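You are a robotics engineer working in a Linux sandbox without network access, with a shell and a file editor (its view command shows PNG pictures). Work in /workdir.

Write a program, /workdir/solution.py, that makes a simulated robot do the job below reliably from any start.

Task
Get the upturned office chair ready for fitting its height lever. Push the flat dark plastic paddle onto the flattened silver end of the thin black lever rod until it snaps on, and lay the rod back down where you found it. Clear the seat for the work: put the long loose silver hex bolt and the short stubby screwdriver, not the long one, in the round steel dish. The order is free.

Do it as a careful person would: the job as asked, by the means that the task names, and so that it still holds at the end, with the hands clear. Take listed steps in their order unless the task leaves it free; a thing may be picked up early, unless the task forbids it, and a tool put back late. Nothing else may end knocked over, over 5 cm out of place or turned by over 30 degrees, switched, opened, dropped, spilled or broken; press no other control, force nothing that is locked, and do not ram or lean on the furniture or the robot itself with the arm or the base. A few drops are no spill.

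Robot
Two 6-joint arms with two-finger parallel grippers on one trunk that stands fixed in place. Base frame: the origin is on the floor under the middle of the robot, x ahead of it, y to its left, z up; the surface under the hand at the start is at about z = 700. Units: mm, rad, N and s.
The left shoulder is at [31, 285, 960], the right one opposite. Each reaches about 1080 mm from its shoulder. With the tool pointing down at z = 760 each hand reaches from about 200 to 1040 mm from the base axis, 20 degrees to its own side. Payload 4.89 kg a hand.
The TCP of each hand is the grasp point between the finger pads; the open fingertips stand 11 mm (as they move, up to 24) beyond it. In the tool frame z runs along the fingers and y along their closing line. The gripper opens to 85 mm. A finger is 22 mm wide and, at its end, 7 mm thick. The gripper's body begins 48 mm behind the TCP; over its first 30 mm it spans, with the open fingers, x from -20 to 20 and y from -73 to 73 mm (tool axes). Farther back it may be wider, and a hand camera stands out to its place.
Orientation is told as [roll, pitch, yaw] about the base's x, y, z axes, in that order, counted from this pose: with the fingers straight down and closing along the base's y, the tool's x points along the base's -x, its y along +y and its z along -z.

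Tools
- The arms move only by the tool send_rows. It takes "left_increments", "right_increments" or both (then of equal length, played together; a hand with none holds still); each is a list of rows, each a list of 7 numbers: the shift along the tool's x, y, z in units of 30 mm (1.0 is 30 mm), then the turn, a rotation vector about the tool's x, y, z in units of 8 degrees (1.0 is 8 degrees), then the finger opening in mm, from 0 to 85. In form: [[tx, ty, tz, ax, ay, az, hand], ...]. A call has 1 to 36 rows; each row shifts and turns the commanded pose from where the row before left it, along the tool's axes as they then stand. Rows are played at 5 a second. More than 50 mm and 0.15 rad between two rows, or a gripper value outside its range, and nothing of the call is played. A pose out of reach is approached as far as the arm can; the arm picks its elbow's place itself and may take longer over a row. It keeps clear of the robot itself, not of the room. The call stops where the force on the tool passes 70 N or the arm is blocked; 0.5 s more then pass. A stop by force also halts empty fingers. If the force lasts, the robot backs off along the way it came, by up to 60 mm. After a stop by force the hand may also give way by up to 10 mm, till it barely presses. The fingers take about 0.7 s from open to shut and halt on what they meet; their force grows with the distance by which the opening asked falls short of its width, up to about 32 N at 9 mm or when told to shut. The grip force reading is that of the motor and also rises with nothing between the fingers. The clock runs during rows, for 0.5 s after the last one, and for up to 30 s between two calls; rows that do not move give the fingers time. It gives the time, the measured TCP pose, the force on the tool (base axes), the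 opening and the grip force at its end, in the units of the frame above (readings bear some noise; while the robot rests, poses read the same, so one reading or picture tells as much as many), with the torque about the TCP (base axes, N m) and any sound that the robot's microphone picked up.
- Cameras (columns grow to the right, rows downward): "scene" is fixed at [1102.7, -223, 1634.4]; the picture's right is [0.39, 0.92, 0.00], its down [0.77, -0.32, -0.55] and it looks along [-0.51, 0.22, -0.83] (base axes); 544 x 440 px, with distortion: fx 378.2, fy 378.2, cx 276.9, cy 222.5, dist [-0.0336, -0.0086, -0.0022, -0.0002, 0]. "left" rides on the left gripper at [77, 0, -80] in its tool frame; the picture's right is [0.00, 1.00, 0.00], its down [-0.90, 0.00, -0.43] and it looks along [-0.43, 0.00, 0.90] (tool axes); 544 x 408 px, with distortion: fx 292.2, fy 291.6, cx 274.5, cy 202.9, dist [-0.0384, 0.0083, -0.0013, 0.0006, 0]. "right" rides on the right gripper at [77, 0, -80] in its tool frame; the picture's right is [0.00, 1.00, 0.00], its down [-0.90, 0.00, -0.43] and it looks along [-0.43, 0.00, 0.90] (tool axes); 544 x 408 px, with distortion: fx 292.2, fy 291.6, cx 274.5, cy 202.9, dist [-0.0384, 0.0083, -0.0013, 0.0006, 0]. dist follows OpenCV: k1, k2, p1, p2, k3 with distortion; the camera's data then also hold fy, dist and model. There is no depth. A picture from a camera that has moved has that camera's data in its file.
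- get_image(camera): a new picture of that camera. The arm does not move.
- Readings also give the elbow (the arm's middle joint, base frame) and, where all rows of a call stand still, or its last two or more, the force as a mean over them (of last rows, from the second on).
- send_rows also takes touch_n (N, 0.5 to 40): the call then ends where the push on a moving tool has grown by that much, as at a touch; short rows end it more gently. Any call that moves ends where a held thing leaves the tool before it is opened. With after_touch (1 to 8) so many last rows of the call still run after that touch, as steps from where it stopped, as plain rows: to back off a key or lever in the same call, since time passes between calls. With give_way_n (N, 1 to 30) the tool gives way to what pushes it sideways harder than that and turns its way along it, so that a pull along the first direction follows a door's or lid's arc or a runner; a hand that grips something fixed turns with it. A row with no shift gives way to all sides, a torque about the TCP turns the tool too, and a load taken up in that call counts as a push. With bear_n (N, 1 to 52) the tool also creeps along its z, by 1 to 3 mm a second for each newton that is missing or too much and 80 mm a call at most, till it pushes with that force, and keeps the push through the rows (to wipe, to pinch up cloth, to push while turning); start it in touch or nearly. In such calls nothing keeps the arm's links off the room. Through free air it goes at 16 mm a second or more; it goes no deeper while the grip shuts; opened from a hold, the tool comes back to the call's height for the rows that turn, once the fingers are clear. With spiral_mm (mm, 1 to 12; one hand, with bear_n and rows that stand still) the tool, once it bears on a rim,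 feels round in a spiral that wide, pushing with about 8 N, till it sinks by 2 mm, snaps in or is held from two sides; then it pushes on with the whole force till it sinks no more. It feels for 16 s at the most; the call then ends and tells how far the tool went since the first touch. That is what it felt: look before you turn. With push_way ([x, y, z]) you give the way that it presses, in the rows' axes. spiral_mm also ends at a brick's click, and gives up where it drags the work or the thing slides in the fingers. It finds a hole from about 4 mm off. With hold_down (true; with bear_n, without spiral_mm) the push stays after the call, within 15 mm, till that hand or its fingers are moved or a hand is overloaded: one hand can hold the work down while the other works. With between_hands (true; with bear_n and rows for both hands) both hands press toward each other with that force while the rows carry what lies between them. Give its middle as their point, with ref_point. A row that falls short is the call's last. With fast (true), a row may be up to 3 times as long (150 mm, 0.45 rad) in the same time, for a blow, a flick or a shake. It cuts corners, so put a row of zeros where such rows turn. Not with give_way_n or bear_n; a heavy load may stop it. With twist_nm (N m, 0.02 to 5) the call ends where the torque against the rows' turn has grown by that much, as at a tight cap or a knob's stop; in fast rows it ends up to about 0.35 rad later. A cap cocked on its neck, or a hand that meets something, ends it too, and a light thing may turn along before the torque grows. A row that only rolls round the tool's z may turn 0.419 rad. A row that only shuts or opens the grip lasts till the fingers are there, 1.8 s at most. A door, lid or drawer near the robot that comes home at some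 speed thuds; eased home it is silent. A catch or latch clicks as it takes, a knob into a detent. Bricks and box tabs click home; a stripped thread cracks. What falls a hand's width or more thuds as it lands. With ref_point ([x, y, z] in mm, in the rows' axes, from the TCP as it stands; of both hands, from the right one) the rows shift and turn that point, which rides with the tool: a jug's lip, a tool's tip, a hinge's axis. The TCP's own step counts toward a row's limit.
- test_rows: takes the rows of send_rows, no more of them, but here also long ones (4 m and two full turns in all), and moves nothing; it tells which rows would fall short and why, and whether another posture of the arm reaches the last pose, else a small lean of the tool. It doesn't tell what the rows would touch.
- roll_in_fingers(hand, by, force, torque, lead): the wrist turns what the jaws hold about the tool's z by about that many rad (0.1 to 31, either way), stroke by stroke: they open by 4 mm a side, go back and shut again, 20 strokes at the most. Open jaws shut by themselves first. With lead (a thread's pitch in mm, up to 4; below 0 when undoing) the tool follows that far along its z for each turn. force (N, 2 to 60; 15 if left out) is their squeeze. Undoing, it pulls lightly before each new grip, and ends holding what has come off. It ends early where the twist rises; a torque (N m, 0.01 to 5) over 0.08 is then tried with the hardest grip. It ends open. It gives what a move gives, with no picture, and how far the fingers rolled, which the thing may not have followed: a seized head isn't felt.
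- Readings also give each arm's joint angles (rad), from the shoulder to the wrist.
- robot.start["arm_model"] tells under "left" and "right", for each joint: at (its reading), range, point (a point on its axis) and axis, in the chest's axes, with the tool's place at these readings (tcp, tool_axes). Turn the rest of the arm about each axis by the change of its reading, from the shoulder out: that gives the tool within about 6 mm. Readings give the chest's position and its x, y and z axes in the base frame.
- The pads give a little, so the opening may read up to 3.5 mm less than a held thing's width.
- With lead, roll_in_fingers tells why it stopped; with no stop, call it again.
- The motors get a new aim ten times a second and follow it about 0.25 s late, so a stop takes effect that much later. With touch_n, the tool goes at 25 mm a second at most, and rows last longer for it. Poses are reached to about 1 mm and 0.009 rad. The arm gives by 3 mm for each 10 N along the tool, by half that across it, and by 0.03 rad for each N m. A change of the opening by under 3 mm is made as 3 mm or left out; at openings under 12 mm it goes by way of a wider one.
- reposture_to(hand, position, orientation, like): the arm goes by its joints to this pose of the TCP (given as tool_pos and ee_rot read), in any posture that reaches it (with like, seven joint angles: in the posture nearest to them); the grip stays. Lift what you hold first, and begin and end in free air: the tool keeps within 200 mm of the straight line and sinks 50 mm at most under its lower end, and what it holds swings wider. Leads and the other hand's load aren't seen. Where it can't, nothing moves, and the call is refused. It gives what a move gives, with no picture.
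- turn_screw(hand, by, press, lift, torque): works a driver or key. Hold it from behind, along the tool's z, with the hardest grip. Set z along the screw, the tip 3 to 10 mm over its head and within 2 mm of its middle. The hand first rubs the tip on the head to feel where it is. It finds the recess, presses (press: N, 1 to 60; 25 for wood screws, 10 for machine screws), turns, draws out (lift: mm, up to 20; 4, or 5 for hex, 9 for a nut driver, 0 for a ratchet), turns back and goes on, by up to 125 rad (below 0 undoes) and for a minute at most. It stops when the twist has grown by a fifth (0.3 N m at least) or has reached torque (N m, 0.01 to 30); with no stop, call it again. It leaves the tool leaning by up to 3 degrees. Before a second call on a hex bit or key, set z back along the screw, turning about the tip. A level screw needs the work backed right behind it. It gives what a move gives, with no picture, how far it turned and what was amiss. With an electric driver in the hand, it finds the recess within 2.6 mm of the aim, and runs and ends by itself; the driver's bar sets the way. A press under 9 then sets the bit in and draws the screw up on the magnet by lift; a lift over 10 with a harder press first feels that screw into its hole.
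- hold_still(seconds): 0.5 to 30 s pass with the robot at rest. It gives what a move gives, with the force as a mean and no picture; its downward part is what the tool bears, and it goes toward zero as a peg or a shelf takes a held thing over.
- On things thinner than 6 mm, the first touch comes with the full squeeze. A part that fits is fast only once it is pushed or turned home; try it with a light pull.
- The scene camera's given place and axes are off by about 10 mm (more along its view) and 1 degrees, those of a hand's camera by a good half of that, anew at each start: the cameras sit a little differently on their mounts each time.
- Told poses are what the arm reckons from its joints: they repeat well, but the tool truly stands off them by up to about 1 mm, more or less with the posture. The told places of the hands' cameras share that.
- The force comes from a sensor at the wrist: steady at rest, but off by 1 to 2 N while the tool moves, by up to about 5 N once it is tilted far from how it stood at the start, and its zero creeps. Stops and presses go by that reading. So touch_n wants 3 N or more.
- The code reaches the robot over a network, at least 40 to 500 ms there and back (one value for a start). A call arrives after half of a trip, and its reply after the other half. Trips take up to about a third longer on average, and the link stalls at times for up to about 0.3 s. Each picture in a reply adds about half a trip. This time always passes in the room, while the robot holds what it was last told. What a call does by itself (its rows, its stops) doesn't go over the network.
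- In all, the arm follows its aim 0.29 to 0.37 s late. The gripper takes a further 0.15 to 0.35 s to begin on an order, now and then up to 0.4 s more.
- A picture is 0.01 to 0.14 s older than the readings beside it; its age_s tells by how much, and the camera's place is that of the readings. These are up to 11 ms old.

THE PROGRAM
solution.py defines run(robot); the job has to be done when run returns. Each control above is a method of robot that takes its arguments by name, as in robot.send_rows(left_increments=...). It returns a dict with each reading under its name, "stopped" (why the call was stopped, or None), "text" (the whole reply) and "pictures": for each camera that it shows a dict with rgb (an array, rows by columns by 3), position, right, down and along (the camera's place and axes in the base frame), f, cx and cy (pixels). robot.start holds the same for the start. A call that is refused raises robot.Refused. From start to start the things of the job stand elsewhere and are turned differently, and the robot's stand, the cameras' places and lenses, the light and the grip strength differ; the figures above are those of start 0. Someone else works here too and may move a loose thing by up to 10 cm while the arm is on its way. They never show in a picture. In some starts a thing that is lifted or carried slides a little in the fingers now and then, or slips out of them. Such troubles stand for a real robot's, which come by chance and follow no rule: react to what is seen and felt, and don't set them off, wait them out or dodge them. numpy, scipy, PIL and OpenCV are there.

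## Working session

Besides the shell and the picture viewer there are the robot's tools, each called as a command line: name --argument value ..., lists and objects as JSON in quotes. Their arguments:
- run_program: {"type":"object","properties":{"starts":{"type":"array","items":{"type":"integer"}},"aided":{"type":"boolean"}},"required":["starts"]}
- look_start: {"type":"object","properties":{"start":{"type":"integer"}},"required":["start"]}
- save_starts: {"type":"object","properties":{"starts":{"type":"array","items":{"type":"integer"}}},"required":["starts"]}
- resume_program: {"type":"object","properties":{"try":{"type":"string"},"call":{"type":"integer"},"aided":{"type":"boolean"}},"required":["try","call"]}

Start 0 reads:
time: 0.0
left_tool_pos: [529.7, 183.1, 1063.5]
left_ee_rot: [0.0, 0.0, 0.0]
left_force: [0.0, 0.0, 0.0]
left_ft_torque: [0.0, 0.0, 0.0]
left_finger_gap: 85.3
left_grip_force: 0.0
left_joint angles: [0.209, 0.058, 0.0, 1.716, 1.773, 1.571, 0.209]
left_elbow: [83.1, 408.1, 1384.1]
right_tool_pos: [613.8, -297.6, 1082.6]
right_ee_rot: [0.0, 0.0, 0.0]
right_force: [0.0, 0.0, 0.0]
right_ft_torque: [0.0, 0.0, 0.0]
right_finger_gap: 85.3
right_grip_force: 0.1
right_joint angles: [-0.021, 0.148, 0.0, 1.564, 1.714, 1.571, -0.021]
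right_elbow: [123.0, -414.2, 1380.0]
chest position: [-0.2, -0.0, 959.9]
chest axes: [[1.0, -0.0002, 0.0], [0.0002, 1.0, 0.0], [0.0, 0.0, 1.0]]
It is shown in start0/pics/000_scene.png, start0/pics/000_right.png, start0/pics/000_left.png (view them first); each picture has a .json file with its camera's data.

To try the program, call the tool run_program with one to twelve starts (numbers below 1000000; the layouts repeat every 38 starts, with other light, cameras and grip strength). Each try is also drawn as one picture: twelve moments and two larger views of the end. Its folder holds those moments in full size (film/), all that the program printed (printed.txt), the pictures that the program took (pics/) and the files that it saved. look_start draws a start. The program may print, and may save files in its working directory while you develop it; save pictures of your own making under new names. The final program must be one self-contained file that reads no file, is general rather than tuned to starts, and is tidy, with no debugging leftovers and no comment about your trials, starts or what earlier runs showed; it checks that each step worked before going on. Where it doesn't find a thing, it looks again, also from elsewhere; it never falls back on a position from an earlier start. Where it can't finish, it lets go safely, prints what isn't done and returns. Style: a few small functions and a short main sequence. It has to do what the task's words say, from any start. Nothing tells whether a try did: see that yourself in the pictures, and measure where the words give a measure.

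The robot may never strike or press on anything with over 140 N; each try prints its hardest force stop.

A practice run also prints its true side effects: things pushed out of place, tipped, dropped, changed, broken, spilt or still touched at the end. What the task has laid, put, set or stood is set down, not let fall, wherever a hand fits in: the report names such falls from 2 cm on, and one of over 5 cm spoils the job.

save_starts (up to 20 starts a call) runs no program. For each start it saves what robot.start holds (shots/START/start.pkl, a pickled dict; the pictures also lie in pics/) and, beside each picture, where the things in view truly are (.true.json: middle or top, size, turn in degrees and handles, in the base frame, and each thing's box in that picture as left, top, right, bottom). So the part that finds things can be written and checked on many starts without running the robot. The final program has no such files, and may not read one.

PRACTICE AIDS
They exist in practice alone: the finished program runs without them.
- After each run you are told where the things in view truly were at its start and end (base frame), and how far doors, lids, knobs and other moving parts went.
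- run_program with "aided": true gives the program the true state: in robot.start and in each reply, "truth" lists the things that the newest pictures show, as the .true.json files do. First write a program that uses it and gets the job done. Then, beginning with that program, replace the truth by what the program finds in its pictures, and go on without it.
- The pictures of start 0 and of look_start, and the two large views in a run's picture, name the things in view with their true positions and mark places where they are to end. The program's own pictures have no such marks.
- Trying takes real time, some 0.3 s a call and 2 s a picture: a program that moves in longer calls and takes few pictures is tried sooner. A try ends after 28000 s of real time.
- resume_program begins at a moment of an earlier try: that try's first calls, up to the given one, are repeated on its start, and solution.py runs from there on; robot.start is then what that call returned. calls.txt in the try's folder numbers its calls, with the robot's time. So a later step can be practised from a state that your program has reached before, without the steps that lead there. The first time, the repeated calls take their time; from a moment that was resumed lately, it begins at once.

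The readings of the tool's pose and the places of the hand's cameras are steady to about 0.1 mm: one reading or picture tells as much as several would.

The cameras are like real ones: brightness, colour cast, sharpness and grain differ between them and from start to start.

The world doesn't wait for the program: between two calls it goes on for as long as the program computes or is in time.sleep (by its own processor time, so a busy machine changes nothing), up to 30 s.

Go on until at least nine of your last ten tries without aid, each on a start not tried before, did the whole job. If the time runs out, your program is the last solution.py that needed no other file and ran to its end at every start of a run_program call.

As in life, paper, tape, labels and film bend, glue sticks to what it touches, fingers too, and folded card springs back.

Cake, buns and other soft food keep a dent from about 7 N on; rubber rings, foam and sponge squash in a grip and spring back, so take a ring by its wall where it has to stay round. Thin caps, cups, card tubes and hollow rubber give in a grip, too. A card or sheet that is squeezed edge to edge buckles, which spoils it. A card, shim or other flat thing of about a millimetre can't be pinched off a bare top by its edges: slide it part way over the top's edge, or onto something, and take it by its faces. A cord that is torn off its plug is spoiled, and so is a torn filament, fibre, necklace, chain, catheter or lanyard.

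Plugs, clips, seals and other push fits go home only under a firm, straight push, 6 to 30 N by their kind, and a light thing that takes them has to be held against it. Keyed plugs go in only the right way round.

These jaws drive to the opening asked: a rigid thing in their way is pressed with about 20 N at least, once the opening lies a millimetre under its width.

```bash
cd /workdir; ls -laR . | head -50; cat start0/pics/*.json; nproc; free -g; python3 -c "import sys, numpy, scipy, cv2, PIL; print(sys.version, numpy.__version__, scipy.__version__, cv2.__version__)"; pip list 2>/dev/null
```

```text
.:
total 16
drwxr-xr-x  4 agent agent 4096 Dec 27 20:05 .
drwxr-xr-x 22 root  root  4096 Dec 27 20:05 ..
drwxr-xr-x  2 agent agent 4096 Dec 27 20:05 pics
drwxr-xr-x  3 agent agent 4096 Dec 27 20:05 start0

./pics:
total 8
drwxr-xr-x 2 agent agent 4096 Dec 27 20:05 .
drwxr-xr-x 4 agent agent 4096 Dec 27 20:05 ..

./start0:
total 12
drwxr-xr-x 3 agent agent 4096 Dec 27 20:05 .
drwxr-xr-x 4 agent agent 4096 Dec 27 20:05 ..
drwxr-xr-x 2 agent agent 4096 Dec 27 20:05 pics

./start0/pics:
total 956
drwxr-xr-x 2 agent agent   4096 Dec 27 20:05 .
drwxr-xr-x 3 agent agent   4096 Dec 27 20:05 ..
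-rw-r--r-- 1 agent agent    274 Jan  1  1970 000_left.json
-rw-r--r-- 1 agent agent 305833 Jan  1  1970 000_left.png
-rw-r--r-- 1 agent agent    273 Jan  1  1970 000_right.json
-rw-r--r-- 1 agent agent 275012 Jan  1  1970 000_right.png
-rw-r--r-- 1 agent agent    277 Jan  1  1970 000_scene.json
-rw-r--r-- 1 agent agent 371819 Jan  1  1970 000_scene.png
{"position": [453.1, 184.2, 1143.0], "right": [-0.0005, 1.0, -0.0003], "down": [0.9021, 0.0005, 0.4315], "along": [0.4315, -0.0001, -0.9021], "f": 292.2, "cx": 274.5, "cy": 202.9, "fy": 291.6, "dist": [-0.0384, 0.0083, -0.0013, 0.0006, 0], "model": "radial", "age_s": 0.079}{"position": [536.7, -298.8, 1161.3], "right": [0.0001, 1.0, 0.0003], "down": [0.9022, -0.0002, 0.4313], "along": [0.4313, 0.0003, -0.9022], "f": 292.2, "cx": 274.5, "cy": 202.9, "fy": 291.6, "dist": [-0.0384, 0.0083, -0.0013, 0.0006, 0], "model": "radial", "age_s": 0.094}{"position": [1102.7, -223.0, 1634.4], "right": [0.3894, 0.9211, 0.0], "down": [0.767, -0.3243, -0.5536], "along": [-0.5099, 0.2156, -0.8328], "f": 378.2, "cx": 276.9, "cy": 222.5, "fy": 378.2, "dist": [-0.0336, -0.0086, -0.0022, -0.0002, 0], "model": "radial", "age_s": 0.093}2
               total        used        free      shared  buff/cache   available
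Mem:               3           0           3           0           0           3
Swap:              0           0           0
3.13.15 (main, Aug  5 2026, 12:25:43) [GCC 15.3.0] 2.3.5 1.16.1 4.12.0
```

View /workdir/start0/pics/000_scene.png

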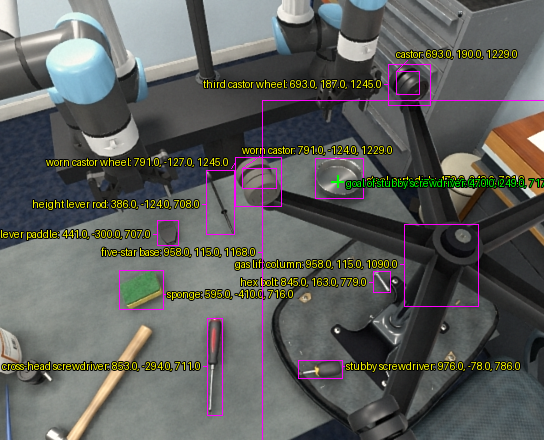

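View /workdir/start0/pics/000_right.png

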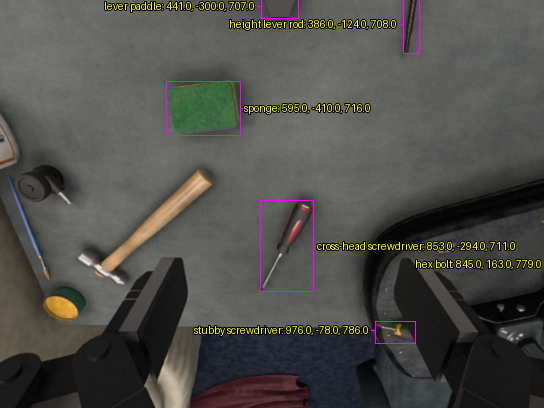

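View /workdir/start0/pics/000_left.png

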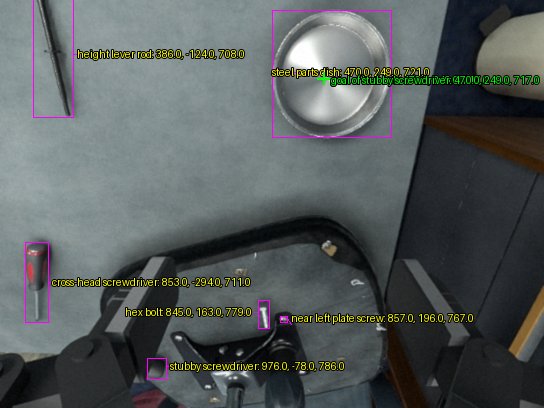

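save_starts --starts '[0,1,2,3,4,5,6,7,8,9,10,11,12,13,14,15,16,17,18,19]'

```text
shots/0: start.pkl, pics/000_scene.true.json, pics/000_right.true.json, pics/000_left.true.json
shots/1: start.pkl, pics/000_scene.true.json, pics/000_right.true.json, pics/000_left.true.json
shots/2: start.pkl, pics/000_scene.true.json, pics/000_right.true.json, pics/000_left.true.json
shots/3: start.pkl, pics/000_scene.true.json, pics/000_right.true.json, pics/000_left.true.json
shots/4: start.pkl, pics/000_scene.true.json, pics/000_right.true.json, pics/000_left.true.json
shots/5: start.pkl, pics/000_scene.true.json, pics/000_right.true.json, pics/000_left.true.json
shots/6: start.pkl, pics/000_scene.true.json, pics/000_right.true.json, pics/000_left.true.json
shots/7: start.pkl, pics/000_scene.true.json, pics/000_right.true.json, pics/000_left.true.json
shots/8: start.pkl, pics/000_scene.true.json, pics/000_right.true.json, pics/000_left.true.json
shots/9: start.pkl, pics/000_scene.true.json, pics/000_right.true.json, pics/000_left.true.json
shots/10: start.pkl, pics/000_scene.true.json, pics/000_right.true.json, pics/000_left.true.json
shots/11: start.pkl, pics/000_scene.true.json, pics/000_right.true.json, pics/000_left.true.json
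shots/12: start.pkl, pics/000_scene.true.json, pics/000_right.true.json, pics/000_left.true.json
shots/13: start.pkl, pics/000_scene.true.json, pics/000_right.true.json, pics/000_left.true.json
shots/14: start.pkl, pics/000_scene.true.json, pics/000_right.true.json, pics/000_left.true.json
shots/15: start.pkl, pics/000_scene.true.json, pics/000_right.true.json, pics/000_left.true.json
shots/16: start.pkl, pics/000_scene.true.json, pics/000_right.true.json, pics/000_left.true.json
shots/17: start.pkl, pics/000_scene.true.json, pics/000_right.true.json, pics/000_left.true.json
shots/18: start.pkl, pics/000_scene.true.json, pics/000_right.true.json, pics/000_left.true.json
shots/19: start.pkl, pics/000_scene.true.json, pics/000_right.true.json, pics/000_left.true.json
```

look_start --start 1

```text
time: 0.0
left_tool_pos: [550.7, 235.4, 1063.0]
left_ee_rot: [0.0, 0.0, 0.0]
left_force: [0.0, 0.0, 0.0]
left_ft_torque: [0.0, 0.0, 0.0]
left_finger_gap: 85.1
left_grip_force: 0.1
left_joint angles: [0.101, 0.054, 0.0, 1.721, 1.775, 1.571, 0.101]
left_elbow: [82.0, 411.0, 1384.0]
right_tool_pos: [726.8, -275.8, 987.2]
right_ee_rot: [0.0, 0.0, 0.0]
right_force: [0.0, 0.0, 0.0]
right_ft_torque: [0.0, 0.0, 0.0]
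right_finger_gap: 85.1
right_grip_force: 0.1
right_joint angles: [0.016, 0.471, 0.0, 1.384, 1.854, 1.571, 0.016]
right_elbow: [252.0, -410.1, 1339.1]
chest position: [-0.2, -0.0, 960.1]
chest axes: [[1.0, -0.0002, 0.0], [0.0002, 1.0, 0.0], [0.0, 0.0, 1.0]]
pictures: runs/002_start1/pics/000_scene.png, runs/002_start1/pics/000_right.png, runs/002_start1/pics/000_left.png
```

save_starts --starts '[20,21,22,23,24,25,26,27,28,29,30,31,32,33,34,35,36,37]'

```text
shots/20: start.pkl, pics/000_scene.true.json, pics/000_right.true.json, pics/000_left.true.json
shots/21: start.pkl, pics/000_scene.true.json, pics/000_right.true.json, pics/000_left.true.json
shots/22: start.pkl, pics/000_scene.true.json, pics/000_right.true.json, pics/000_left.true.json
shots/23: start.pkl, pics/000_scene.true.json, pics/000_right.true.json, pics/000_left.true.json
shots/24: start.pkl, pics/000_scene.true.json, pics/000_right.true.json, pics/000_left.true.json
shots/25: start.pkl, pics/000_scene.true.json, pics/000_right.true.json, pics/000_left.true.json
shots/26: start.pkl, pics/000_scene.true.json, pics/000_right.true.json, pics/000_left.true.json
shots/27: start.pkl, pics/000_scene.true.json, pics/000_right.true.json, pics/000_left.true.json
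shots/28: start.pkl, pics/000_scene.true.json, pics/000_right.true.json, pics/000_left.true.json
shots/29: start.pkl, pics/000_scene.true.json, pics/000_right.true.json, pics/000_left.true.json
shots/30: start.pkl, pics/000_scene.true.json, pics/000_right.true.json, pics/000_left.true.json
shots/31: start.pkl, pics/000_scene.true.json, pics/000_right.true.json, pics/000_left.true.json
shots/32: start.pkl, pics/000_scene.true.json, pics/000_right.true.json, pics/000_left.true.json
shots/33: start.pkl, pics/000_scene.true.json, pics/000_right.true.json, pics/000_left.true.json
shots/34: start.pkl, pics/000_scene.true.json, pics/000_right.true.json, pics/000_left.true.json
shots/35: start.pkl, pics/000_scene.true.json, pics/000_right.true.json, pics/000_left.true.json
shots/36: start.pkl, pics/000_scene.true.json, pics/000_right.true.json, pics/000_left.true.json
shots/37: start.pkl, pics/000_scene.true.json, pics/000_right.true.json, pics/000_left.true.json
```

```bash
cd /workdir; ls -R shots/0; cat shots/0/pics/000_scene.true.json; python3 -c "
import pickle
d=pickle.load(open('shots/0/start.pkl','rb'))
for k,v in d.items():
    if k=='pictures':
        for c,p in v.items(): print(c,{a:(b if a!='rgb' else b.shape) for a,b in p.items()})
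    else: print(k,':',v)
"
```

```text
shots/0:
pics
start.pkl

shots/0/pics:
000_left.json
000_left.png
000_left.true.json
000_right.json
000_right.png
000_right.true.json
000_scene.json
000_scene.png
000_scene.true.json
{"time_s": 0.0, "things": [{"name": "height lever rod", "centre": [386.0, -124.0, 708.0], "size": [20.0, 20.0, 274.0], "yaw": -90.0, "tilt": 92, "foot_top_z": [690.0, 725.0], "box": [206, 170, 234, 234]}, {"name": "hex bolt", "centre": [845.0, 163.0, 779.0], "size": [58.0, 20.0, 17.0], "yaw": 5.0, "tilt": 0, "foot_top_z": [770.0, 787.0], "box": [373, 271, 390, 292]}, {"name": "steel parts dish", "centre": [470.0, 249.0, 721.0], "size": [150.0, 146.0, 42.0], "yaw": 42.0, "tilt": 0, "foot_top_z": [700.0, 742.0], "box": [315, 158, 363, 198]}, {"name": "stubby screwdriver", "centre": [976.0, -78.0, 786.0], "size": [95.0, 32.0, 32.0], "yaw": -105.0, "tilt": 0, "foot_top_z": [770.0, 802.0], "box": [298, 360, 342, 378]}, {"name": "castor", "centre": [693.0, 190.0, 1229.0], "size": [45.0, 18.0, 71.0], "yaw": -90.0, "tilt": 0, "foot_top_z": [1193.0, 1264.0], "box": [396, 71, 419, 94]}, {"name": "third castor wheel", "centre": [693.0, 187.0, 1245.0], "moves": "turns", "axis": [1.0, 0.0, 0.0], "pivot": [693.0, 187.0, 1245.0], "now": -0.0, "shut_open": [0.0, 360.0], "box": [388, 64, 430, 105]}, {"name": "worn castor", "centre": [791.0, -124.0, 1229.0], "size": [45.0, 18.0, 71.0], "yaw": -90.0, "tilt": 0, "foot_top_z": [1193.0, 1264.0], "box": [242, 168, 276, 188]}, {"name": "worn castor wheel", "centre": [791.0, -127.0, 1245.0], "moves": "turns", "axis": [1.0, 0.0, 0.0], "pivot": [791.0, -127.0, 1245.0], "now": -0.0, "shut_open": [0.0, 360.0], "box": [235, 157, 281, 206]}, {"name": "sponge", "centre": [595.0, -410.0, 716.0], "corners": [[629.0, -452.0, 703.0], [620.0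, -362.0, 703.0], [560.0, -369.0, 703.0], [570.0, -458.0, 729.0]], "top_z": 732.0, "box": [119, 270, 163, 309]}, {"name": "cross-head screwdriver", "centre": [853.0, -294.0, 711.0], "size": [222.0, 31.0, 31.0], "yaw": -22.0, "tilt": 3, "foot_top_z": [690.0, 732.0], "box": [207, 318, 222, 415]}, {"name": "lever paddle", "centre": [441.0, -300.0, 707.0], "size": [46.0, 14.0, 77.0], "yaw": -90.0, "tilt": 90, "foot_top_z": [700.0, 714.0], "box": [157, 220, 178, 245]}, {"name": "gas lift column", "centre": [958.0, 115.0, 1090.0], "moves": "slides", "axis": [0.0, 0.0, 1.0], "now": 69.2, "shut_open": [0.0, 100.0], "box": [404, 224, 478, 306]}, {"name": "near left plate screw", "centre": [857.0, 196.0, 767.0], "size": [13.0, 11.0, 20.0], "yaw": -75.0, "tilt": 0, "foot_top_z": [757.0, 777.0]}, {"name": "five-star base", "centre": [958.0, 115.0, 1168.0], "handles": [[1074.0, -48.0, 1182.0]], "moves": "turns", "axis": [0.0, 0.0, 1.0], "pivot": [958.0, 115.0, 1169.0], "now": -0.0, "shut_open": [0.0, 360.0], "box": [262, 100, 558, 443]}]}stopped : None
text : time: 0.0
left_tool_pos: [529.7, 183.1, 1063.5]
left_ee_rot: [0.0, 0.0, 0.0]
left_force: [0.0, 0.0, 0.0]
left_ft_torque: [0.0, 0.0, 0.0]
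left_finger_gap: 85.3
left_grip_force: 0.0
left_joint angles: [0.209, 0.058, 0.0, 1.716, 1.773, 1.571, 0.209]
left_elbow: [83.1, 408.1, 1384.1]
right_tool_pos: [613.8, -297.6, 1082.6]
right_ee_rot: [0.0, 0.0, 0.0]
right_force: [0.0, 0.0, 0.0]
right_ft_torque: [0.0, 0.0, 0.0]
right_finger_gap: 85.3
right_grip_force: 0.1
right_joint angles: [-0.021, 0.148, 0.0, 1.564, 1.714, 1.571, -0.021]
right_elbow: [123.0, -414.2, 1380.0]
chest position: [-0.2, -0.0, 959.9]
chest axes: [[1.0, -0.0002, 0.0], [0.0002, 1.0, 0.0], [0.0, 0.0, 1.0]]
time : 0.0
left_tool_pos : [529.7, 183.1, 1063.5]
left_ee_rot : [0.0, 0.0, 0.0]
left_force : [0.0, 0.0, 0.0]
left_ft_torque : [0.0, 0.0, 0.0]
left_finger_gap : 85.3
left_grip_force : 0.0
left_joint angles : [0.209, 0.058, 0.0, 1.716, 1.773, 1.571, 0.209]
left_elbow : [83.1, 408.1, 1384.1]
right_tool_pos : [613.8, -297.6, 1082.6]
right_ee_rot : [0.0, 0.0, 0.0]
right_force : [0.0, 0.0, 0.0]
right_ft_torque : [0.0, 0.0, 0.0]
right_finger_gap : 85.3
right_grip_force : 0.1
right_joint angles : [-0.021, 0.148, 0.0, 1.564, 1.714, 1.571, -0.021]
right_elbow : [123.0, -414.2, 1380.0]
chest position : [-0.2, -0.0, 959.9]
chest axes : [[1.0, -0.0002, 0.0], [0.0002, 1.0, 0.0], [0.0, 0.0, 1.0]]
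scene {'position': array([1102.7, -223. , 1634.4]), 'right': array([0.3894, 0.9211, 0.    ]), 'down': array([ 0.767 , -0.3243, -0.5536]), 'along': array([-0.5099,  0.2156, -0.8328]), 'f': 378.2, 'cx': 276.9, 'cy': 222.5, 'fy': 378.2, 'dist': array([-0.0336, -0.0086, -0.0022, -0.0002,  0.    ]), 'model': 'radial', 'age_s': 0.093, 'rgb': (440, 544, 3)}
right {'position': array([ 536.7, -298.8, 1161.3]), 'right': array([1.e-04, 1.e+00, 3.e-04]), 'down': array([ 9.022e-01, -2.000e-04,  4.313e-01]), 'along': array([ 4.313e-01,  3.000e-04, -9.022e-01]), 'f': 292.2, 'cx': 274.5, 'cy': 202.9, 'fy': 291.6, 'dist': array([-0.0384,  0.0083, -0.0013,  0.0006,  0.    ]), 'model': 'radial', 'age_s': 0.094, 'rgb': (408, 544, 3)}
left {'position': array([ 453.1,  184.2, 1143. ]), 'right': array([-5.e-04,  1.e+00, -3.e-04]), 'down': array([9.021e-01, 5.000e-04, 4.315e-01]), 'along': array([ 4.315e-01, -1.000e-04, -9.021e-01]), 'f': 292.2, 'cx': 274.5, 'cy': 202.9, 'fy': 291.6, 'dist': array([-0.0384,  0.0083, -0.0013,  0.0006,  0.    ]), 'model': 'radial', 'age_s': 0.079, 'rgb': (408, 544, 3)}
arm_model : {'left': {'at': [0.20926, 0.05794, 0.0, 1.71531, 1.77343, 1.57062, 0.20909], 'range': [[-2.96706, 2.96706], [-1.65806, 1.95477], [0.0, 0.0], [0.03491, 2.86234], [-1.15192, 4.76475], [-2.96706, 2.96706], [-3.05433, 3.05433]], 'point': [[60.0, 420.0, 0.0], [31.3, 285.0, 0.0], [31.3, 285.0, 0.0], [82.6, 408.0, 424.3], [458.2, 328.3, 345.5], [431.9, 204.1, 345.5], [529.7, 183.3, 245.5]], 'axis': [[0.0, 0.0, -1.0], [0.2077, 0.9782, 0.0], [0.0, 0.0, 0.0], [0.2077, 0.9782, 0.0], [-0.2077, -0.9782, 0.0], [0.9782, -0.2077, 0.0002], [-0.0001, 0.0002, 1.0]], 'slides': [False, False, False, False, False, False, False], 'tcp': [529.7, 183.2, 103.5], 'tool_axes': [[-1.0, 0.0002, -0.0001], [0.0002, 1.0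, -0.0002], [0.0001, -0.0002, -1.0]]}, 'right': {'at': [-0.02077, 0.14923, 0.0, 1.56416, 1.71339, 1.57062, -0.02025], 'range': [[-2.96706, 2.96706], [-1.65806, 1.95477], [0.0, 0.0], [0.03491, 2.86234], [-1.15192, 4.76475], [-2.96706, 2.96706], [-3.05433, 3.05433]], 'point': [[60.0, -420.0, 0.0], [62.9, -282.0, 0.0], [62.9, -282.0, 0.0], [123.3, -414.3, 420.3], [511.2, -422.4, 364.6], [513.9, -295.4, 364.6], [613.9, -297.4, 264.6]], 'axis': [[0.0, 0.0, 1.0], [0.0208, 0.9998, 0.0], [0.0, 0.0, 0.0], [0.0208, 0.9998, 0.0], [-0.0208, -0.9998, 0.0], [-0.9998, 0.0208, 0.0], [0.0, 0.0003, -1.0]], 'slides': [False, False, False, False, False, False, False], 'tcp': [613.9, -297.4, 122.5], 'tool_axes': [[-1.0, 0.0006, 0.0], [0.0006, 1.0, 0.0003], [0.0, 0.0003, -1.0]]}}
```

```bash
cd /workdir; mkdir -p dev; cat > dev/tab.py <<'E'
import json,pickle,glob
names=['height lever rod','lever paddle','hex bolt','stubby screwdriver','steel parts dish','five-star base']
alln=set()
for s in range(38):
    T={}
    for c in ['scene','left','right']:
        for t in json.load(open(f'shots/{s}/pics/000_{c}.true.json'))['things']:
            T.setdefault(t['name'],t); alln.add(t['name'])
    d=pickle.load(open(f'shots/{s}/start.pkl','rb'))
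    o=f'{s:2d} '
    for n in names:
        t=T.get(n)
        if t is None: o+=' | --'; continue
        o+=' | '+' '.join(f'{int(v):4d}' for v in t['centre'])+f" y{int(t.get('yaw',0)):4d}"
    print(o)
    print('     ',[ [int(v) for v in T[n]['size']] for n in names[:5] if n in T], [int(v) for v in d['left_tool_pos']],[int(v) for v in d['right_tool_pos']], d['pictures']['scene']['position'])
print(alln)
E
python3 dev/tab.py
```

```text
 0  |  386 -124  708 y -90 |  441 -300  707 y -90 |  845  163  779 y   5 |  976  -78  786 y-105 |  470  249  721 y  42 |  958  115 1168 y   0
      [[20, 20, 274], [46, 14, 77], [58, 20, 17], [95, 32, 32], [150, 146, 42]] [529, 183, 1063] [613, -297, 1082] [1102.7 -223.  1634.4]
 1  |  586 -124  708 y -90 |  641 -300  707 y -90 |  973  184  779 y  13 |  970   88  786 y 153 |  617  241  721 y -94 | --
      [[20, 20, 274], [46, 14, 77], [58, 20, 17], [95, 32, 32], [150, 146, 42]] [550, 235, 1063] [726, -275, 987] [1126.2 -407.1 1519.6]
 2  |  486  -74  708 y -90 |  541 -250  707 y -90 |  984  353  779 y -50 |  946  112  786 y 147 |  472  306  721 y -81 | --
      [[20, 20, 274], [46, 14, 77], [58, 20, 17], [95, 32, 32], [150, 146, 42]] [556, 289, 994] [614, -190, 1052] [ 875.1  807.  1405.4]
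 3  |  536  -24  708 y -90 |  591 -200  707 y -90 |  880  380  779 y -39 | 1011  167  786 y  38 |  619  180  721 y -49 | --
      [[20, 20, 274], [46, 14, 77], [58, 20, 17], [95, 32, 32], [150, 146, 42]] [618, 439, 1068] [549, -107, 1054] [1072.8 -485.9 1483.1]
 4  |  536  -74  708 y -90 |  591 -250  707 y -90 |  946  194  779 y 105 |  964   61  786 y-165 |  527  179  721 y   2 | --
      [[20, 20, 274], [46, 14, 77], [58, 20, 17], [95, 32, 32], [150, 146, 42]] [693, 256, 983] [721, -316, 1006] [1381.3 -241.5 1847.6]
 5  |  486  -24  708 y -90 |  541 -200  707 y -90 |  937  251  779 y -28 | 1046   31  786 y-102 |  547  376  721 y -56 | 1058  215 1168 y   0
      [[20, 20, 274], [46, 14, 77], [58, 20, 17], [95, 32, 32], [150, 146, 42]] [698, 404, 1006] [549, -107, 1009] [1097.3 -481.  1486.4]
 6  |  336 -174  708 y -90 |  391 -350  707 y -90 |  752  168  779 y  38 |  961  -73  786 y  28 |  361   96  721 y 143 |  908   65 1168 y   0
      [[20, 20, 274], [46, 14, 77], [58, 20, 17], [95, 32, 32], [150, 146, 42]] [533, 170, 1065] [699, -383, 984] [ 293.4  651.5 1397.7]
 7  |  536  -24  708 y -90 |  591 -200  707 y -90 |  936  385  779 y 109 |  979  107  786 y 120 |  677  182  721 y 117 | --
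      [[20, 20, 274], [46, 14, 77], [58, 20, 17], [95, 32, 32], [150, 146, 42]] [647, 285, 1077] [647, -219, 1025] [1150.  -326.7 1508.1]
 8  |  536  -74  708 y -90 |  591 -250  707 y -90 |  984  293  779 y -75 | 1011  150  786 y -51 |  643   36  721 y 175 | --
      [[20, 20, 274], [46, 14, 77], [58, 20, 17], [95, 32, 32], [150, 146, 42]] [673, 253, 1046] [536, -162, 1094] [1283.4 -523.9 1829.9]
 9  |  397   -7  708 y-135 | -- |  868  -54  779 y-148 |  968 -424  786 y -23 |  792  215  721 y-153 |  971 -242 1168 y   0
      [[20, 20, 274], [58, 20, 17], [95, 32, 32], [150, 146, 42]] [539, 148, 1086] [606, -328, 1029] [1496.1   93.4 1987.6]
10  |  536  -24  708 y -90 |  591 -200  707 y -90 |  981  363  779 y-155 |  990   44  786 y -66 |  677  375  721 y -43 | --
      [[20, 20, 274], [46, 14, 77], [58, 20, 17], [95, 32, 32], [150, 146, 42]] [657, 464, 985] [589, -166, 1086] [1124.7 -401.1 1496.1]
11  |  536  -24  708 y -90 |  591 -200  707 y -90 |  929  245  779 y -85 | 1012  163  786 y 144 |  630  369  721 y  55 | --
      [[20, 20, 274], [46, 14, 77], [58, 20, 17], [95, 32, 32], [150, 146, 42]] [545, 269, 1032] [553, -90, 1091] [1193.8 -387.5 1485.7]
12  |  536  -74  708 y -90 |  591 -250  707 y -90 |  964  285  779 y -10 |  942   61  786 y-161 |  544  238  721 y 173 | --
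      [[20, 20, 274], [46, 14, 77], [58, 20, 17], [95, 32, 32], [150, 146, 42]] [565, 271, 1044] [661, -241, 1031] [ 907.   620.3 1502.6]
13  |  586  -24  708 y -90 |  641 -200  707 y -90 | 1015  429  779 y  13 | 1045  229  786 y -64 |  664  419  721 y  66 | --
      [[20, 20, 274], [46, 14, 77], [58, 20, 17], [95, 32, 32], [150, 146, 42]] [531, 348, 1087] [554, -77, 1052] [ 272.2  799.7 1393.2]
14  |  586  -24  708 y -90 |  641 -200  707 y -90 | 1018  221  779 y 164 | 1007   96  786 y -63 |  713  107  721 y-116 | --
      [[20, 20, 274], [46, 14, 77], [58, 20, 17], [95, 32, 32], [150, 146, 42]] [525, 196, 1004] [533, -170, 993] [1251.5 -486.8 1864.6]
15  |  536 -124  708 y -90 |  591 -300  707 y -90 | 1021  113  779 y-112 |  993    0  786 y-110 |  643  246  721 y -97 | --
      [[20, 20, 274], [46, 14, 77], [58, 20, 17], [95, 32, 32], [150, 146, 42]] [615, 302, 1029] [588, -191, 1079] [ 982.2  594.9 1499.7]
16  |  536  -24  708 y -90 |  591 -200  707 y -90 |  883  354  779 y-173 |  954  154  786 y-164 |  542   93  721 y 101 | --
      [[20, 20, 274], [46, 14, 77], [58, 20, 17], [95, 32, 32], [150, 146, 42]] [501, 319, 1017] [541, -146, 1064] [ 876.3  771.9 1865.7]
17  |  586  -24  708 y -90 |  641 -200  707 y -90 |  997  198  779 y  10 |  995  290  786 y-179 |  600   89  721 y   5 | --
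      [[20, 20, 274], [46, 14, 77], [58, 20, 17], [95, 32, 32], [150, 146, 42]] [694, 412, 1038] [603, -217, 1018] [1148.6  762.  1819.9]
18  |  586  -74  708 y -90 |  641 -250  707 y -90 | 1028  145  779 y  70 | 1034   -3  786 y -77 |  573  289  721 y  93 | --
      [[20, 20, 274], [46, 14, 77], [58, 20, 17], [95, 32, 32], [150, 146, 42]] [520, 206, 1031] [607, -241, 991] [ 218.4  648.8 1343.7]
19  |  486  -74  708 y -90 |  541 -250  707 y -90 |  872  286  779 y-152 |  971   19  786 y -69 |  525  156  721 y -23 | --
      [[20, 20, 274], [46, 14, 77], [58, 20, 17], [95, 32, 32], [150, 146, 42]] [631, 276, 1027] [608, -164, 1004] [1200.5 -296.9 1479.5]
20  |  536  -74  708 y -90 |  591 -250  707 y -90 | 1013  142  779 y -71 |  968  -17  786 y-178 |  618  309  721 y -44 | --
      [[20, 20, 274], [46, 14, 77], [58, 20, 17], [95, 32, 32], [150, 146, 42]] [601, 259, 1063] [532, -173, 1063] [ 437.7  817.2 1374.8]
21  |  536  -74  708 y -90 |  591 -250  707 y -90 |  917  282  779 y  -5 | 1005   23  786 y  71 |  566  377  721 y  10 | --
      [[20, 20, 274], [46, 14, 77], [58, 20, 17], [95, 32, 32], [150, 146, 42]] [575, 244, 1021] [686, -230, 996] [1030.5 -628.6 1362.5]
22  |  536 -124  708 y -90 |  591 -300  707 y -90 | 1002 -103  779 y -35 |  970   15  786 y -40 |  658   17  721 y -44 | --
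      [[20, 20, 274], [46, 14, 77], [58, 20, 17], [95, 32, 32], [150, 146, 42]] [538, 157, 1006] [501, -250, 1083] [1214.3 -298.7 1476.4]
23  |  536  -24  708 y -90 |  591 -200  707 y -90 | 1011  223  779 y-143 |  988   18  786 y  84 |  600  232  721 y -66 | --
      [[20, 20, 274], [46, 14, 77], [58, 20, 17], [95, 32, 32], [150, 146, 42]] [651, 324, 1012] [571, -232, 1059] [1001.5 -572.5 1430.7]
24  |  536 -124  708 y -90 |  591 -300  707 y -90 |  895  230  779 y -27 |  976  -11  786 y-169 |  668  110  721 y   9 | --
      [[20, 20, 274], [46, 14, 77], [58, 20, 17], [95, 32, 32], [150, 146, 42]] [673, 224, 1028] [520, -206, 1085] [ 914.1 -997.4 1579.4]
25  |  436  -74  708 y -90 |  491 -250  707 y -90 |  850  170  779 y-177 | 1011  -11  786 y -75 |  497  281  721 y -21 | --
      [[20, 20, 274], [46, 14, 77], [58, 20, 17], [95, 32, 32], [150, 146, 42]] [524, 197, 1013] [705, -321, 1025] [ 890.9  712.6 1439.9]
26  |  468   -7  708 y-135 |  383 -171  707 y-135 | 1026  -40  779 y-102 |  980 -403  786 y -33 |  763  322  721 y  42 | --
      [[20, 20, 274], [46, 14, 77], [58, 20, 17], [95, 32, 32], [150, 146, 42]] [535, 168, 1070] [624, -322, 984] [ 945.1  643.7 1526.8]
27  |  536  -24  708 y -90 |  591 -200  707 y -90 | 1035   21  779 y -64 |  994  174  786 y 106 |  529   95  721 y -99 | --
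      [[20, 20, 274], [46, 14, 77], [58, 20, 17], [95, 32, 32], [150, 146, 42]] [678, 341, 1045] [626, -217, 1070] [ 985.3 -627.  1328.9]
28  |  536 -124  708 y -90 |  591 -300  707 y -90 |  896  155  779 y -57 | 1024  -93  786 y-115 |  637   52  721 y  93 | --
      [[20, 20, 274], [46, 14, 77], [58, 20, 17], [95, 32, 32], [150, 146, 42]] [601, 264, 1069] [565, -345, 1056] [ 992.7 -859.1 1723.1]
29  |  586  -24  708 y -90 |  641 -200  707 y -90 | 1000  296  779 y  42 | 1080  155  786 y   5 |  685  371  721 y -35 | --
      [[20, 20, 274], [46, 14, 77], [58, 20, 17], [95, 32, 32], [150, 146, 42]] [529, 328, 1066] [532, -176, 1019] [ 797.4 -446.5 1652.4]
30  |  586  -24  708 y -90 |  641 -200  707 y -90 | 1035   25  779 y-104 |  984  352  786 y  77 |  573  263  721 y 149 | --
      [[20, 20, 274], [46, 14, 77], [58, 20, 17], [95, 32, 32], [150, 146, 42]] [513, 224, 1042] [529, -185, 1061] [1103.6 1063.8 1513. ]
31  |  486  -74  708 y -90 |  541 -250  707 y -90 |  955  -41  779 y  34 |  939  119  786 y -65 |  582  153  721 y 159 | --
      [[20, 20, 274], [46, 14, 77], [58, 20, 17], [95, 32, 32], [150, 146, 42]] [532, 173, 1064] [621, -326, 1033] [1050.6 -623.  1336.9]
32  |  586 -124  708 y -90 |  641 -300  707 y -90 | 1054 -107  779 y-155 |  975  153  786 y-160 |  747   58  721 y -92 | --
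      [[20, 20, 274], [46, 14, 77], [58, 20, 17], [95, 32, 32], [150, 146, 42]] [526, 192, 1022] [670, -411, 1082] [1188.7 -492.3 1524.2]
33  |  536  -24  708 y -90 |  591 -200  707 y -90 |  973  406  779 y-120 | 1022   68  786 y  99 |  577  162  721 y -37 | --
      [[20, 20, 274], [46, 14, 77], [58, 20, 17], [95, 32, 32], [150, 146, 42]] [574, 339, 1065] [583, -236, 1035] [1242.  -544.5 1820.3]
34  |  486  -74  708 y -90 |  541 -250  707 y -90 |  849  219  779 y -42 |  965  -25  786 y 154 |  596  132  721 y  63 | --
      [[20, 20, 274], [46, 14, 77], [58, 20, 17], [95, 32, 32], [150, 146, 42]] [611, 252, 1044] [670, -303, 1037] [ 432.2 -749.  1303.2]
35  |  486  -74  708 y -90 |  541 -250  707 y -90 |  952   75  779 y-111 |  929  -11  786 y  -5 |  490  297  721 y-170 | 1058  165 1168 y   0
      [[20, 20, 274], [46, 14, 77], [58, 20, 17], [95, 32, 32], [150, 146, 42]] [628, 206, 1048] [513, -224, 1081] [1092.2 -380.2 1508.1]
36  |  536  -74  708 y -90 |  591 -250  707 y -90 |  994  352  779 y-168 |  917  150  786 y 171 |  599  288  721 y -31 | --
      [[20, 20, 274], [46, 14, 77], [58, 20, 17], [95, 32, 32], [150, 146, 42]] [543, 260, 995] [538, -156, 1013] [1211.5 -459.1 1447.6]
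37  |  586 -124  708 y -90 |  641 -300  707 y -90 | 1004  154  779 y  83 |  984   77  786 y   5 |  712  286  721 y-150 | --
      [[20, 20, 274], [46, 14, 77], [58, 20, 17], [95, 32, 32], [150, 146, 42]] [554, 291, 1047] [623, -192, 1075] [ 932.8  755.9 1888.1]
{'parts drawer', 'sponge', 'near left plate screw', 'lever keeper screw', 'steel parts dish', 'cross-head screwdriver', 'tilt tension knob', 'spare castor', 'tool drawer', 'gas lift socket', 'five-star base', 'spare castor wheel', 'height lever rod', 'near right plate screw', 'castor', 'worn castor wheel', 'stubby screwdriver', 'hammer', 'hex bolt', 'keeper tab washer', 'job card', 'third castor wheel', 'worn castor', 'gas lift column', 'lever paddle'}
```

```bash
cd /workdir; cat > dev/mont.py <<'E'
import sys,cv2,numpy as np
def mont(files,out,cols=3,scale=1.0,labels=None):
    ims=[cv2.imread(f) if isinstance(f,str) else f for f in files]
    h=max(i.shape[0] for i in ims); w=max(i.shape[1] for i in ims)
    rows=(len(ims)+cols-1)//cols
    M=np.zeros((rows*h,cols*w,3),np.uint8)
    for k,i in enumerate(ims):
        i=i.copy()
        if labels: cv2.putText(i,str(labels[k]),(4,16),0,0.55,(0,255,255),1,cv2.LINE_AA)
        M[k//cols*h:k//cols*h+i.shape[0],k%cols*w:k%cols*w+i.shape[1]]=i
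    if scale!=1: M=cv2.resize(M,None,fx=scale,fy=scale,interpolation=cv2.INTER_AREA if scale<1 else cv2.INTER_CUBIC)
    cv2.imwrite(out,M)
if __name__=='__main__':
    mont(sys.argv[4:],sys.argv[1],int(sys.argv[2]),float(sys.argv[3]),[f.split('/')[-1][:-4] for f in sys.argv[4:]])
E
mkdir -p v; python3 -c "
import sys; sys.path.insert(0,'dev')
from mont import mont
mont([f'shots/{s}/pics/000_scene.png' for s in range(0,9)],'v/a.png',3,1,list(range(9)))
"
```

```text
(no output)
```

View /workdir/v/a.png

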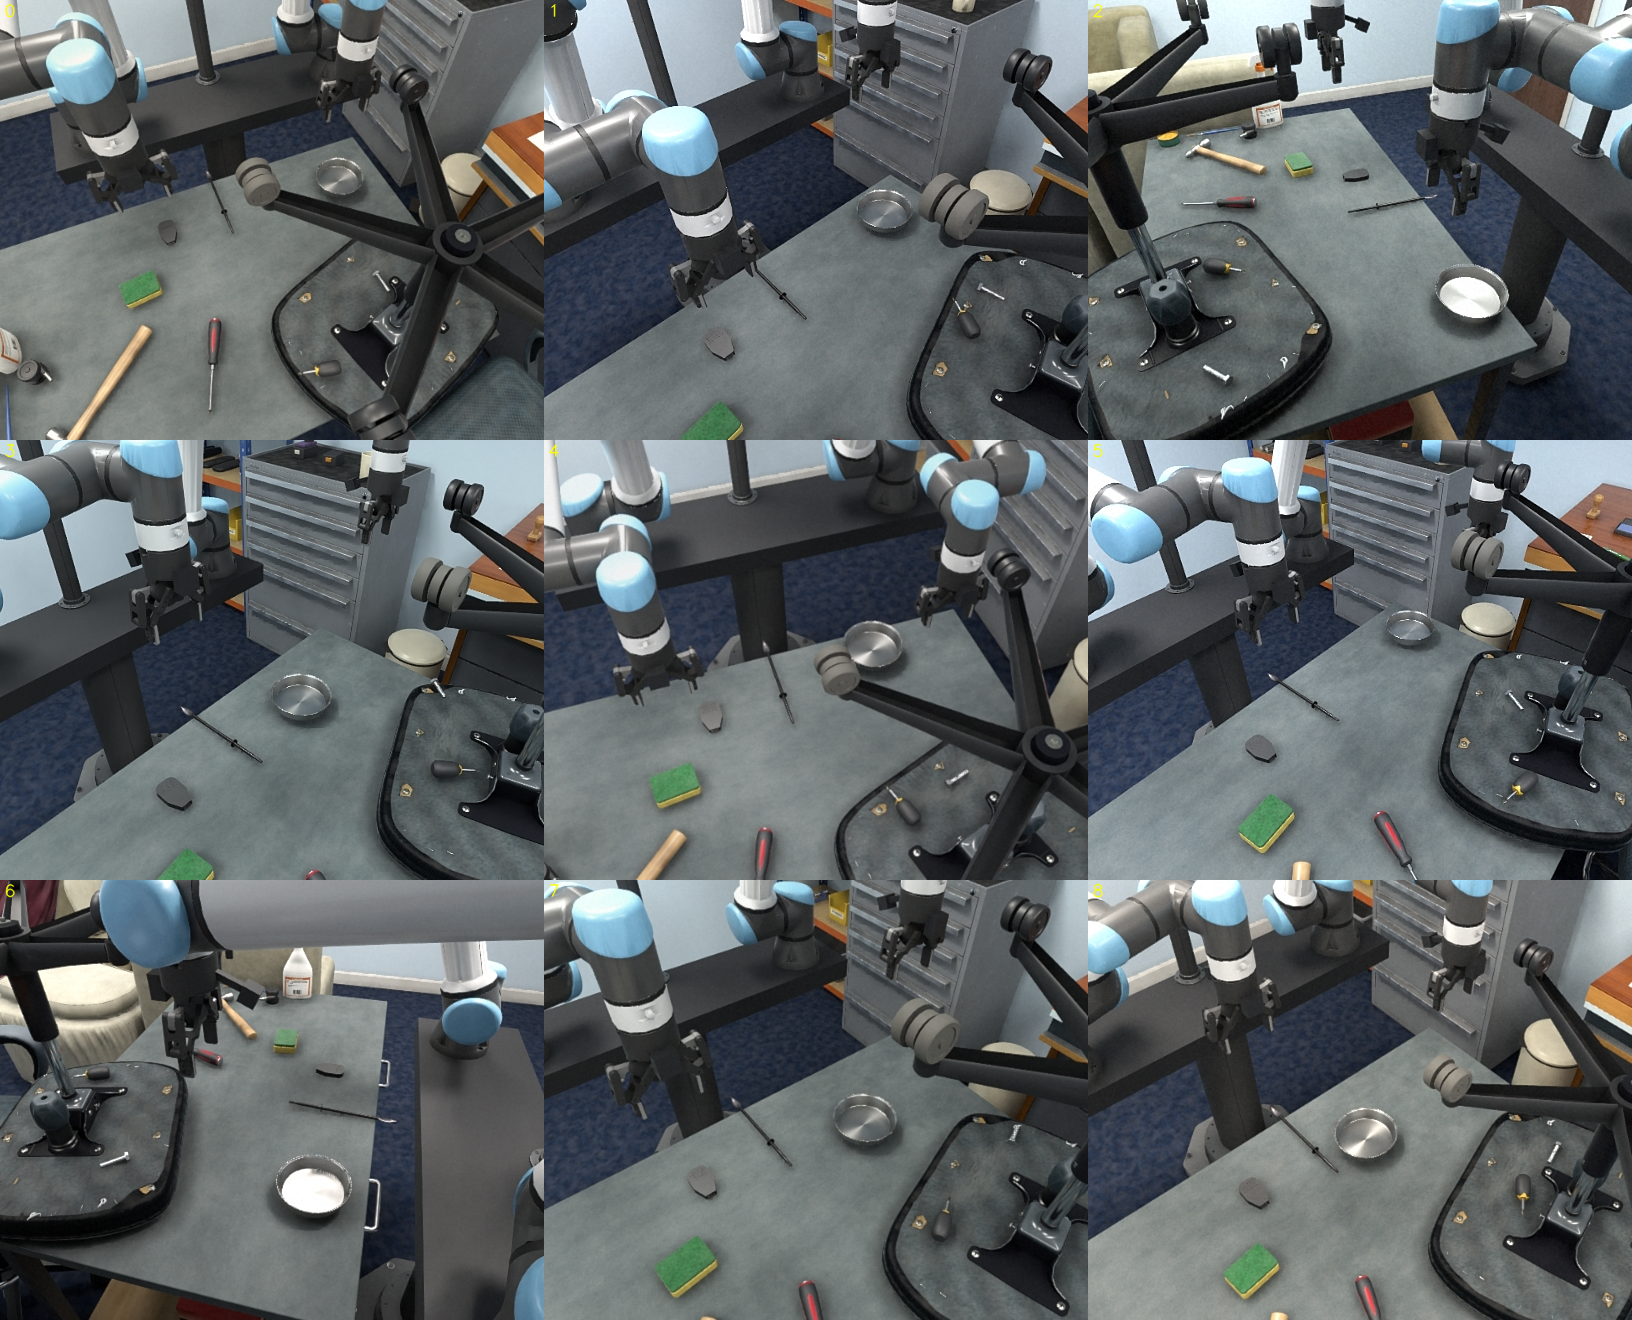

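```bash
cd /workdir; python3 -c "
import sys; sys.path.insert(0,'dev')
from mont import mont
mont([f'shots/{s}/pics/000_{c}.png' for s in (9,26,13) for c in ('scene','left','right')],'v/a.png',3,1,[s for s in (9,26,13) for c in range(3)])
"; python3 - <<'E'
import json
seen={}
for s in range(38):
    T={}
    for c in ['scene','left','right']:
        for t in json.load(open(f'shots/{s}/pics/000_{c}.true.json'))['things']:
            T.setdefault(t['name'],t)
    import numpy as np
    r=T['height lever rod']; a=np.radians(r['yaw']+90)
    R=np.array([[np.cos(a),-np.sin(a),0],[np.sin(a),np.cos(a),0],[0,0,1]])
    for n,t in T.items():
        p=R.T@(np.array(t['centre'])-np.array([r['centre'][0],r['centre'][1],0]))
        seen.setdefault(n,[]).append((p,t))
for n,l in seen.items():
    P=np.array([p for p,t in l])
    print(n,len(l),P.min(0).round(),P.max(0).round(),{k:v for k,v in l[0][1].items() if k not in('name','centre','box')})
E
```

```text
height lever rod 38 [  0.   0. 708.] [  0.   0. 708.] {'size': [20.0, 20.0, 274.0], 'yaw': -90.0, 'tilt': 92, 'foot_top_z': [690.0, 725.0]}
hex bolt 38 [344.  17. 779.] [499. 453. 779.] {'size': [58.0, 20.0, 17.0], 'yaw': 5.0, 'tilt': 0, 'foot_top_z': [770.0, 787.0]}
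steel parts dish 38 [-24. 110. 721.] [161. 451. 721.] {'size': [150.0, 146.0, 42.0], 'yaw': 42.0, 'tilt': 0, 'foot_top_z': [700.0, 742.0]}
stubby screwdriver 38 [381.  31. 786.] [699. 376. 786.] {'size': [95.0, 32.0, 32.0], 'yaw': -105.0, 'tilt': 0, 'foot_top_z': [770.0, 802.0]}
castor 36 [ 306.  314. 1229.] [ 307.  315. 1229.] {'size': [45.0, 18.0, 71.0], 'yaw': -90.0, 'tilt': 0, 'foot_top_z': [1193.0, 1264.0]}
third castor wheel 37 [ 306.  311. 1245.] [ 307.  311. 1245.] {'moves': 'turns', 'axis': [1.0, 0.0, 0.0], 'pivot': [693.0, 187.0, 1245.0], 'now': -0.0, 'shut_open': [0.0, 360.0]}
worn castor 22 [ 405.    0. 1229.] [4.050e+02 1.000e+00 1.229e+03] {'size': [45.0, 18.0, 71.0], 'yaw': -90.0, 'tilt': 0, 'foot_top_z': [1193.0, 1264.0]}
worn castor wheel 22 [ 405.   -3. 1245.] [ 406.   -3. 1245.] {'moves': 'turns', 'axis': [1.0, 0.0, 0.0], 'pivot': [791.0, -127.0, 1245.0], 'now': -0.0, 'shut_open': [0.0, 360.0]}
sponge 30 [ 209. -286.  716.] [ 209. -286.  716.] {'corners': [[629.0, -452.0, 703.0], [620.0, -362.0, 703.0], [560.0, -369.0, 703.0], [570.0, -458.0, 729.0]], 'top_z': 732.0}
cross-head screwdriver 14 [ 467. -170.  711.] [ 467. -169.  711.] {'size': [222.0, 31.0, 31.0], 'yaw': -22.0, 'tilt': 3, 'foot_top_z': [690.0, 732.0]}
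lever paddle 37 [  55. -176.  707.] [  56. -176.  707.] {'size': [46.0, 14.0, 77.0], 'yaw': -90.0, 'tilt': 90, 'foot_top_z': [700.0, 714.0]}
gas lift column 9 [ 572.  239. 1090.] [ 572.  240. 1090.] {'moves': 'slides', 'axis': [0.0, 0.0, 1.0], 'now': 69.2, 'shut_open': [0.0, 100.0]}
near left plate screw 12 [471. 320. 767.] [471. 320. 767.] {'size': [13.0, 11.0, 20.0], 'yaw': -75.0, 'tilt': 0, 'foot_top_z': [757.0, 777.0]}
five-star base 5 [ 572.  239. 1168.] [ 572.  240. 1168.] {'handles': [[1074.0, -48.0, 1182.0]], 'moves': 'turns', 'axis': [0.0, 0.0, 1.0], 'pivot': [958.0, 115.0, 1169.0], 'now': -0.0, 'shut_open': [0.0, 360.0]}
parts drawer 2 [  81. -346.  591.] [  81. -346.  591.] {'handles': [[470.0, -470.0, 605.0]], 'moves': 'slides', 'axis': [-1.0, 0.0, 0.0], 'now': 0.0, 'shut_open': [0.0, 330.0]}
tilt tension knob 7 [549. 321. 864.] [549. 321. 864.] {'handles': [[1085.0, 247.0, 865.0]], 'moves': 'turns', 'axis': [0.0, 0.0, -1.0], 'pivot': [1085.0, 247.0, 860.0], 'now': 720.0, 'shut_open': [0.0, 2160.0]}
gas lift socket 3 [564. 267. 849.] [564. 267. 849.] {'moves': 'turns', 'axis': [0.96, 0.27, 0.0], 'pivot': [1104.0, 179.0, 796.0], 'now': -0.0, 'shut_open': [0.0, 12.0]}
lever keeper screw 3 [530. 210. 792.] [530. 211. 792.] {'moves': 'turns', 'axis': [0.96, 0.27, 0.0], 'pivot': [1064.0, 136.0, 792.0], 'now': 0.0, 'shut_open': [0.0, 1080.0]}
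hammer 2 [ 419. -411.  716.] [ 419. -411.  716.] {'size': [310.0, 106.0, 31.0], 'yaw': -49.0, 'tilt': 0, 'foot_top_z': [700.0, 731.0], 'handles': [[709.0, -532.0, 713.0]]}
near right plate screw 3 [524. 127. 767.] [525. 127. 767.] {'size': [13.0, 11.0, 20.0], 'yaw': -75.0, 'tilt': 0, 'foot_top_z': [757.0, 777.0]}
spare castor 2 [ 338. -560.  724.] [ 338. -560.  724.] {'size': [45.0, 18.0, 71.0], 'yaw': -60.0, 'tilt': 90, 'foot_top_z': [715.0, 733.0]}
keeper tab washer 2 [533. 214. 789.] [533. 214. 789.] {'moves': 'turns', 'axis': [0.87, -0.49, 0.0], 'pivot': [924.0, -235.0, 792.0], 'now': -0.0, 'shut_open': [0.0, 180.0]}
job card 1 [334. 874. 930.] [334. 874. 930.] {'size': [127.0, 76.0, 0.0], 'yaw': -85.0, 'tilt': 0, 'foot_top_z': [930.0, 930.0]}
tool drawer 3 [ 81. 188. 591.] [ 81. 188. 591.] {'handles': [[470.0, 164.0, 605.0]], 'moves': 'slides', 'axis': [-1.0, 0.0, 0.0], 'now': 0.0, 'shut_open': [0.0, 330.0]}
spare castor wheel 1 [ 326. -571.  724.] [ 326. -571.  724.] {'moves': 'turns', 'axis': [0.0, 0.0, 1.0], 'pivot': [762.0, -645.0, 724.0], 'now': -0.0, 'shut_open': [0.0, 360.0]}
```

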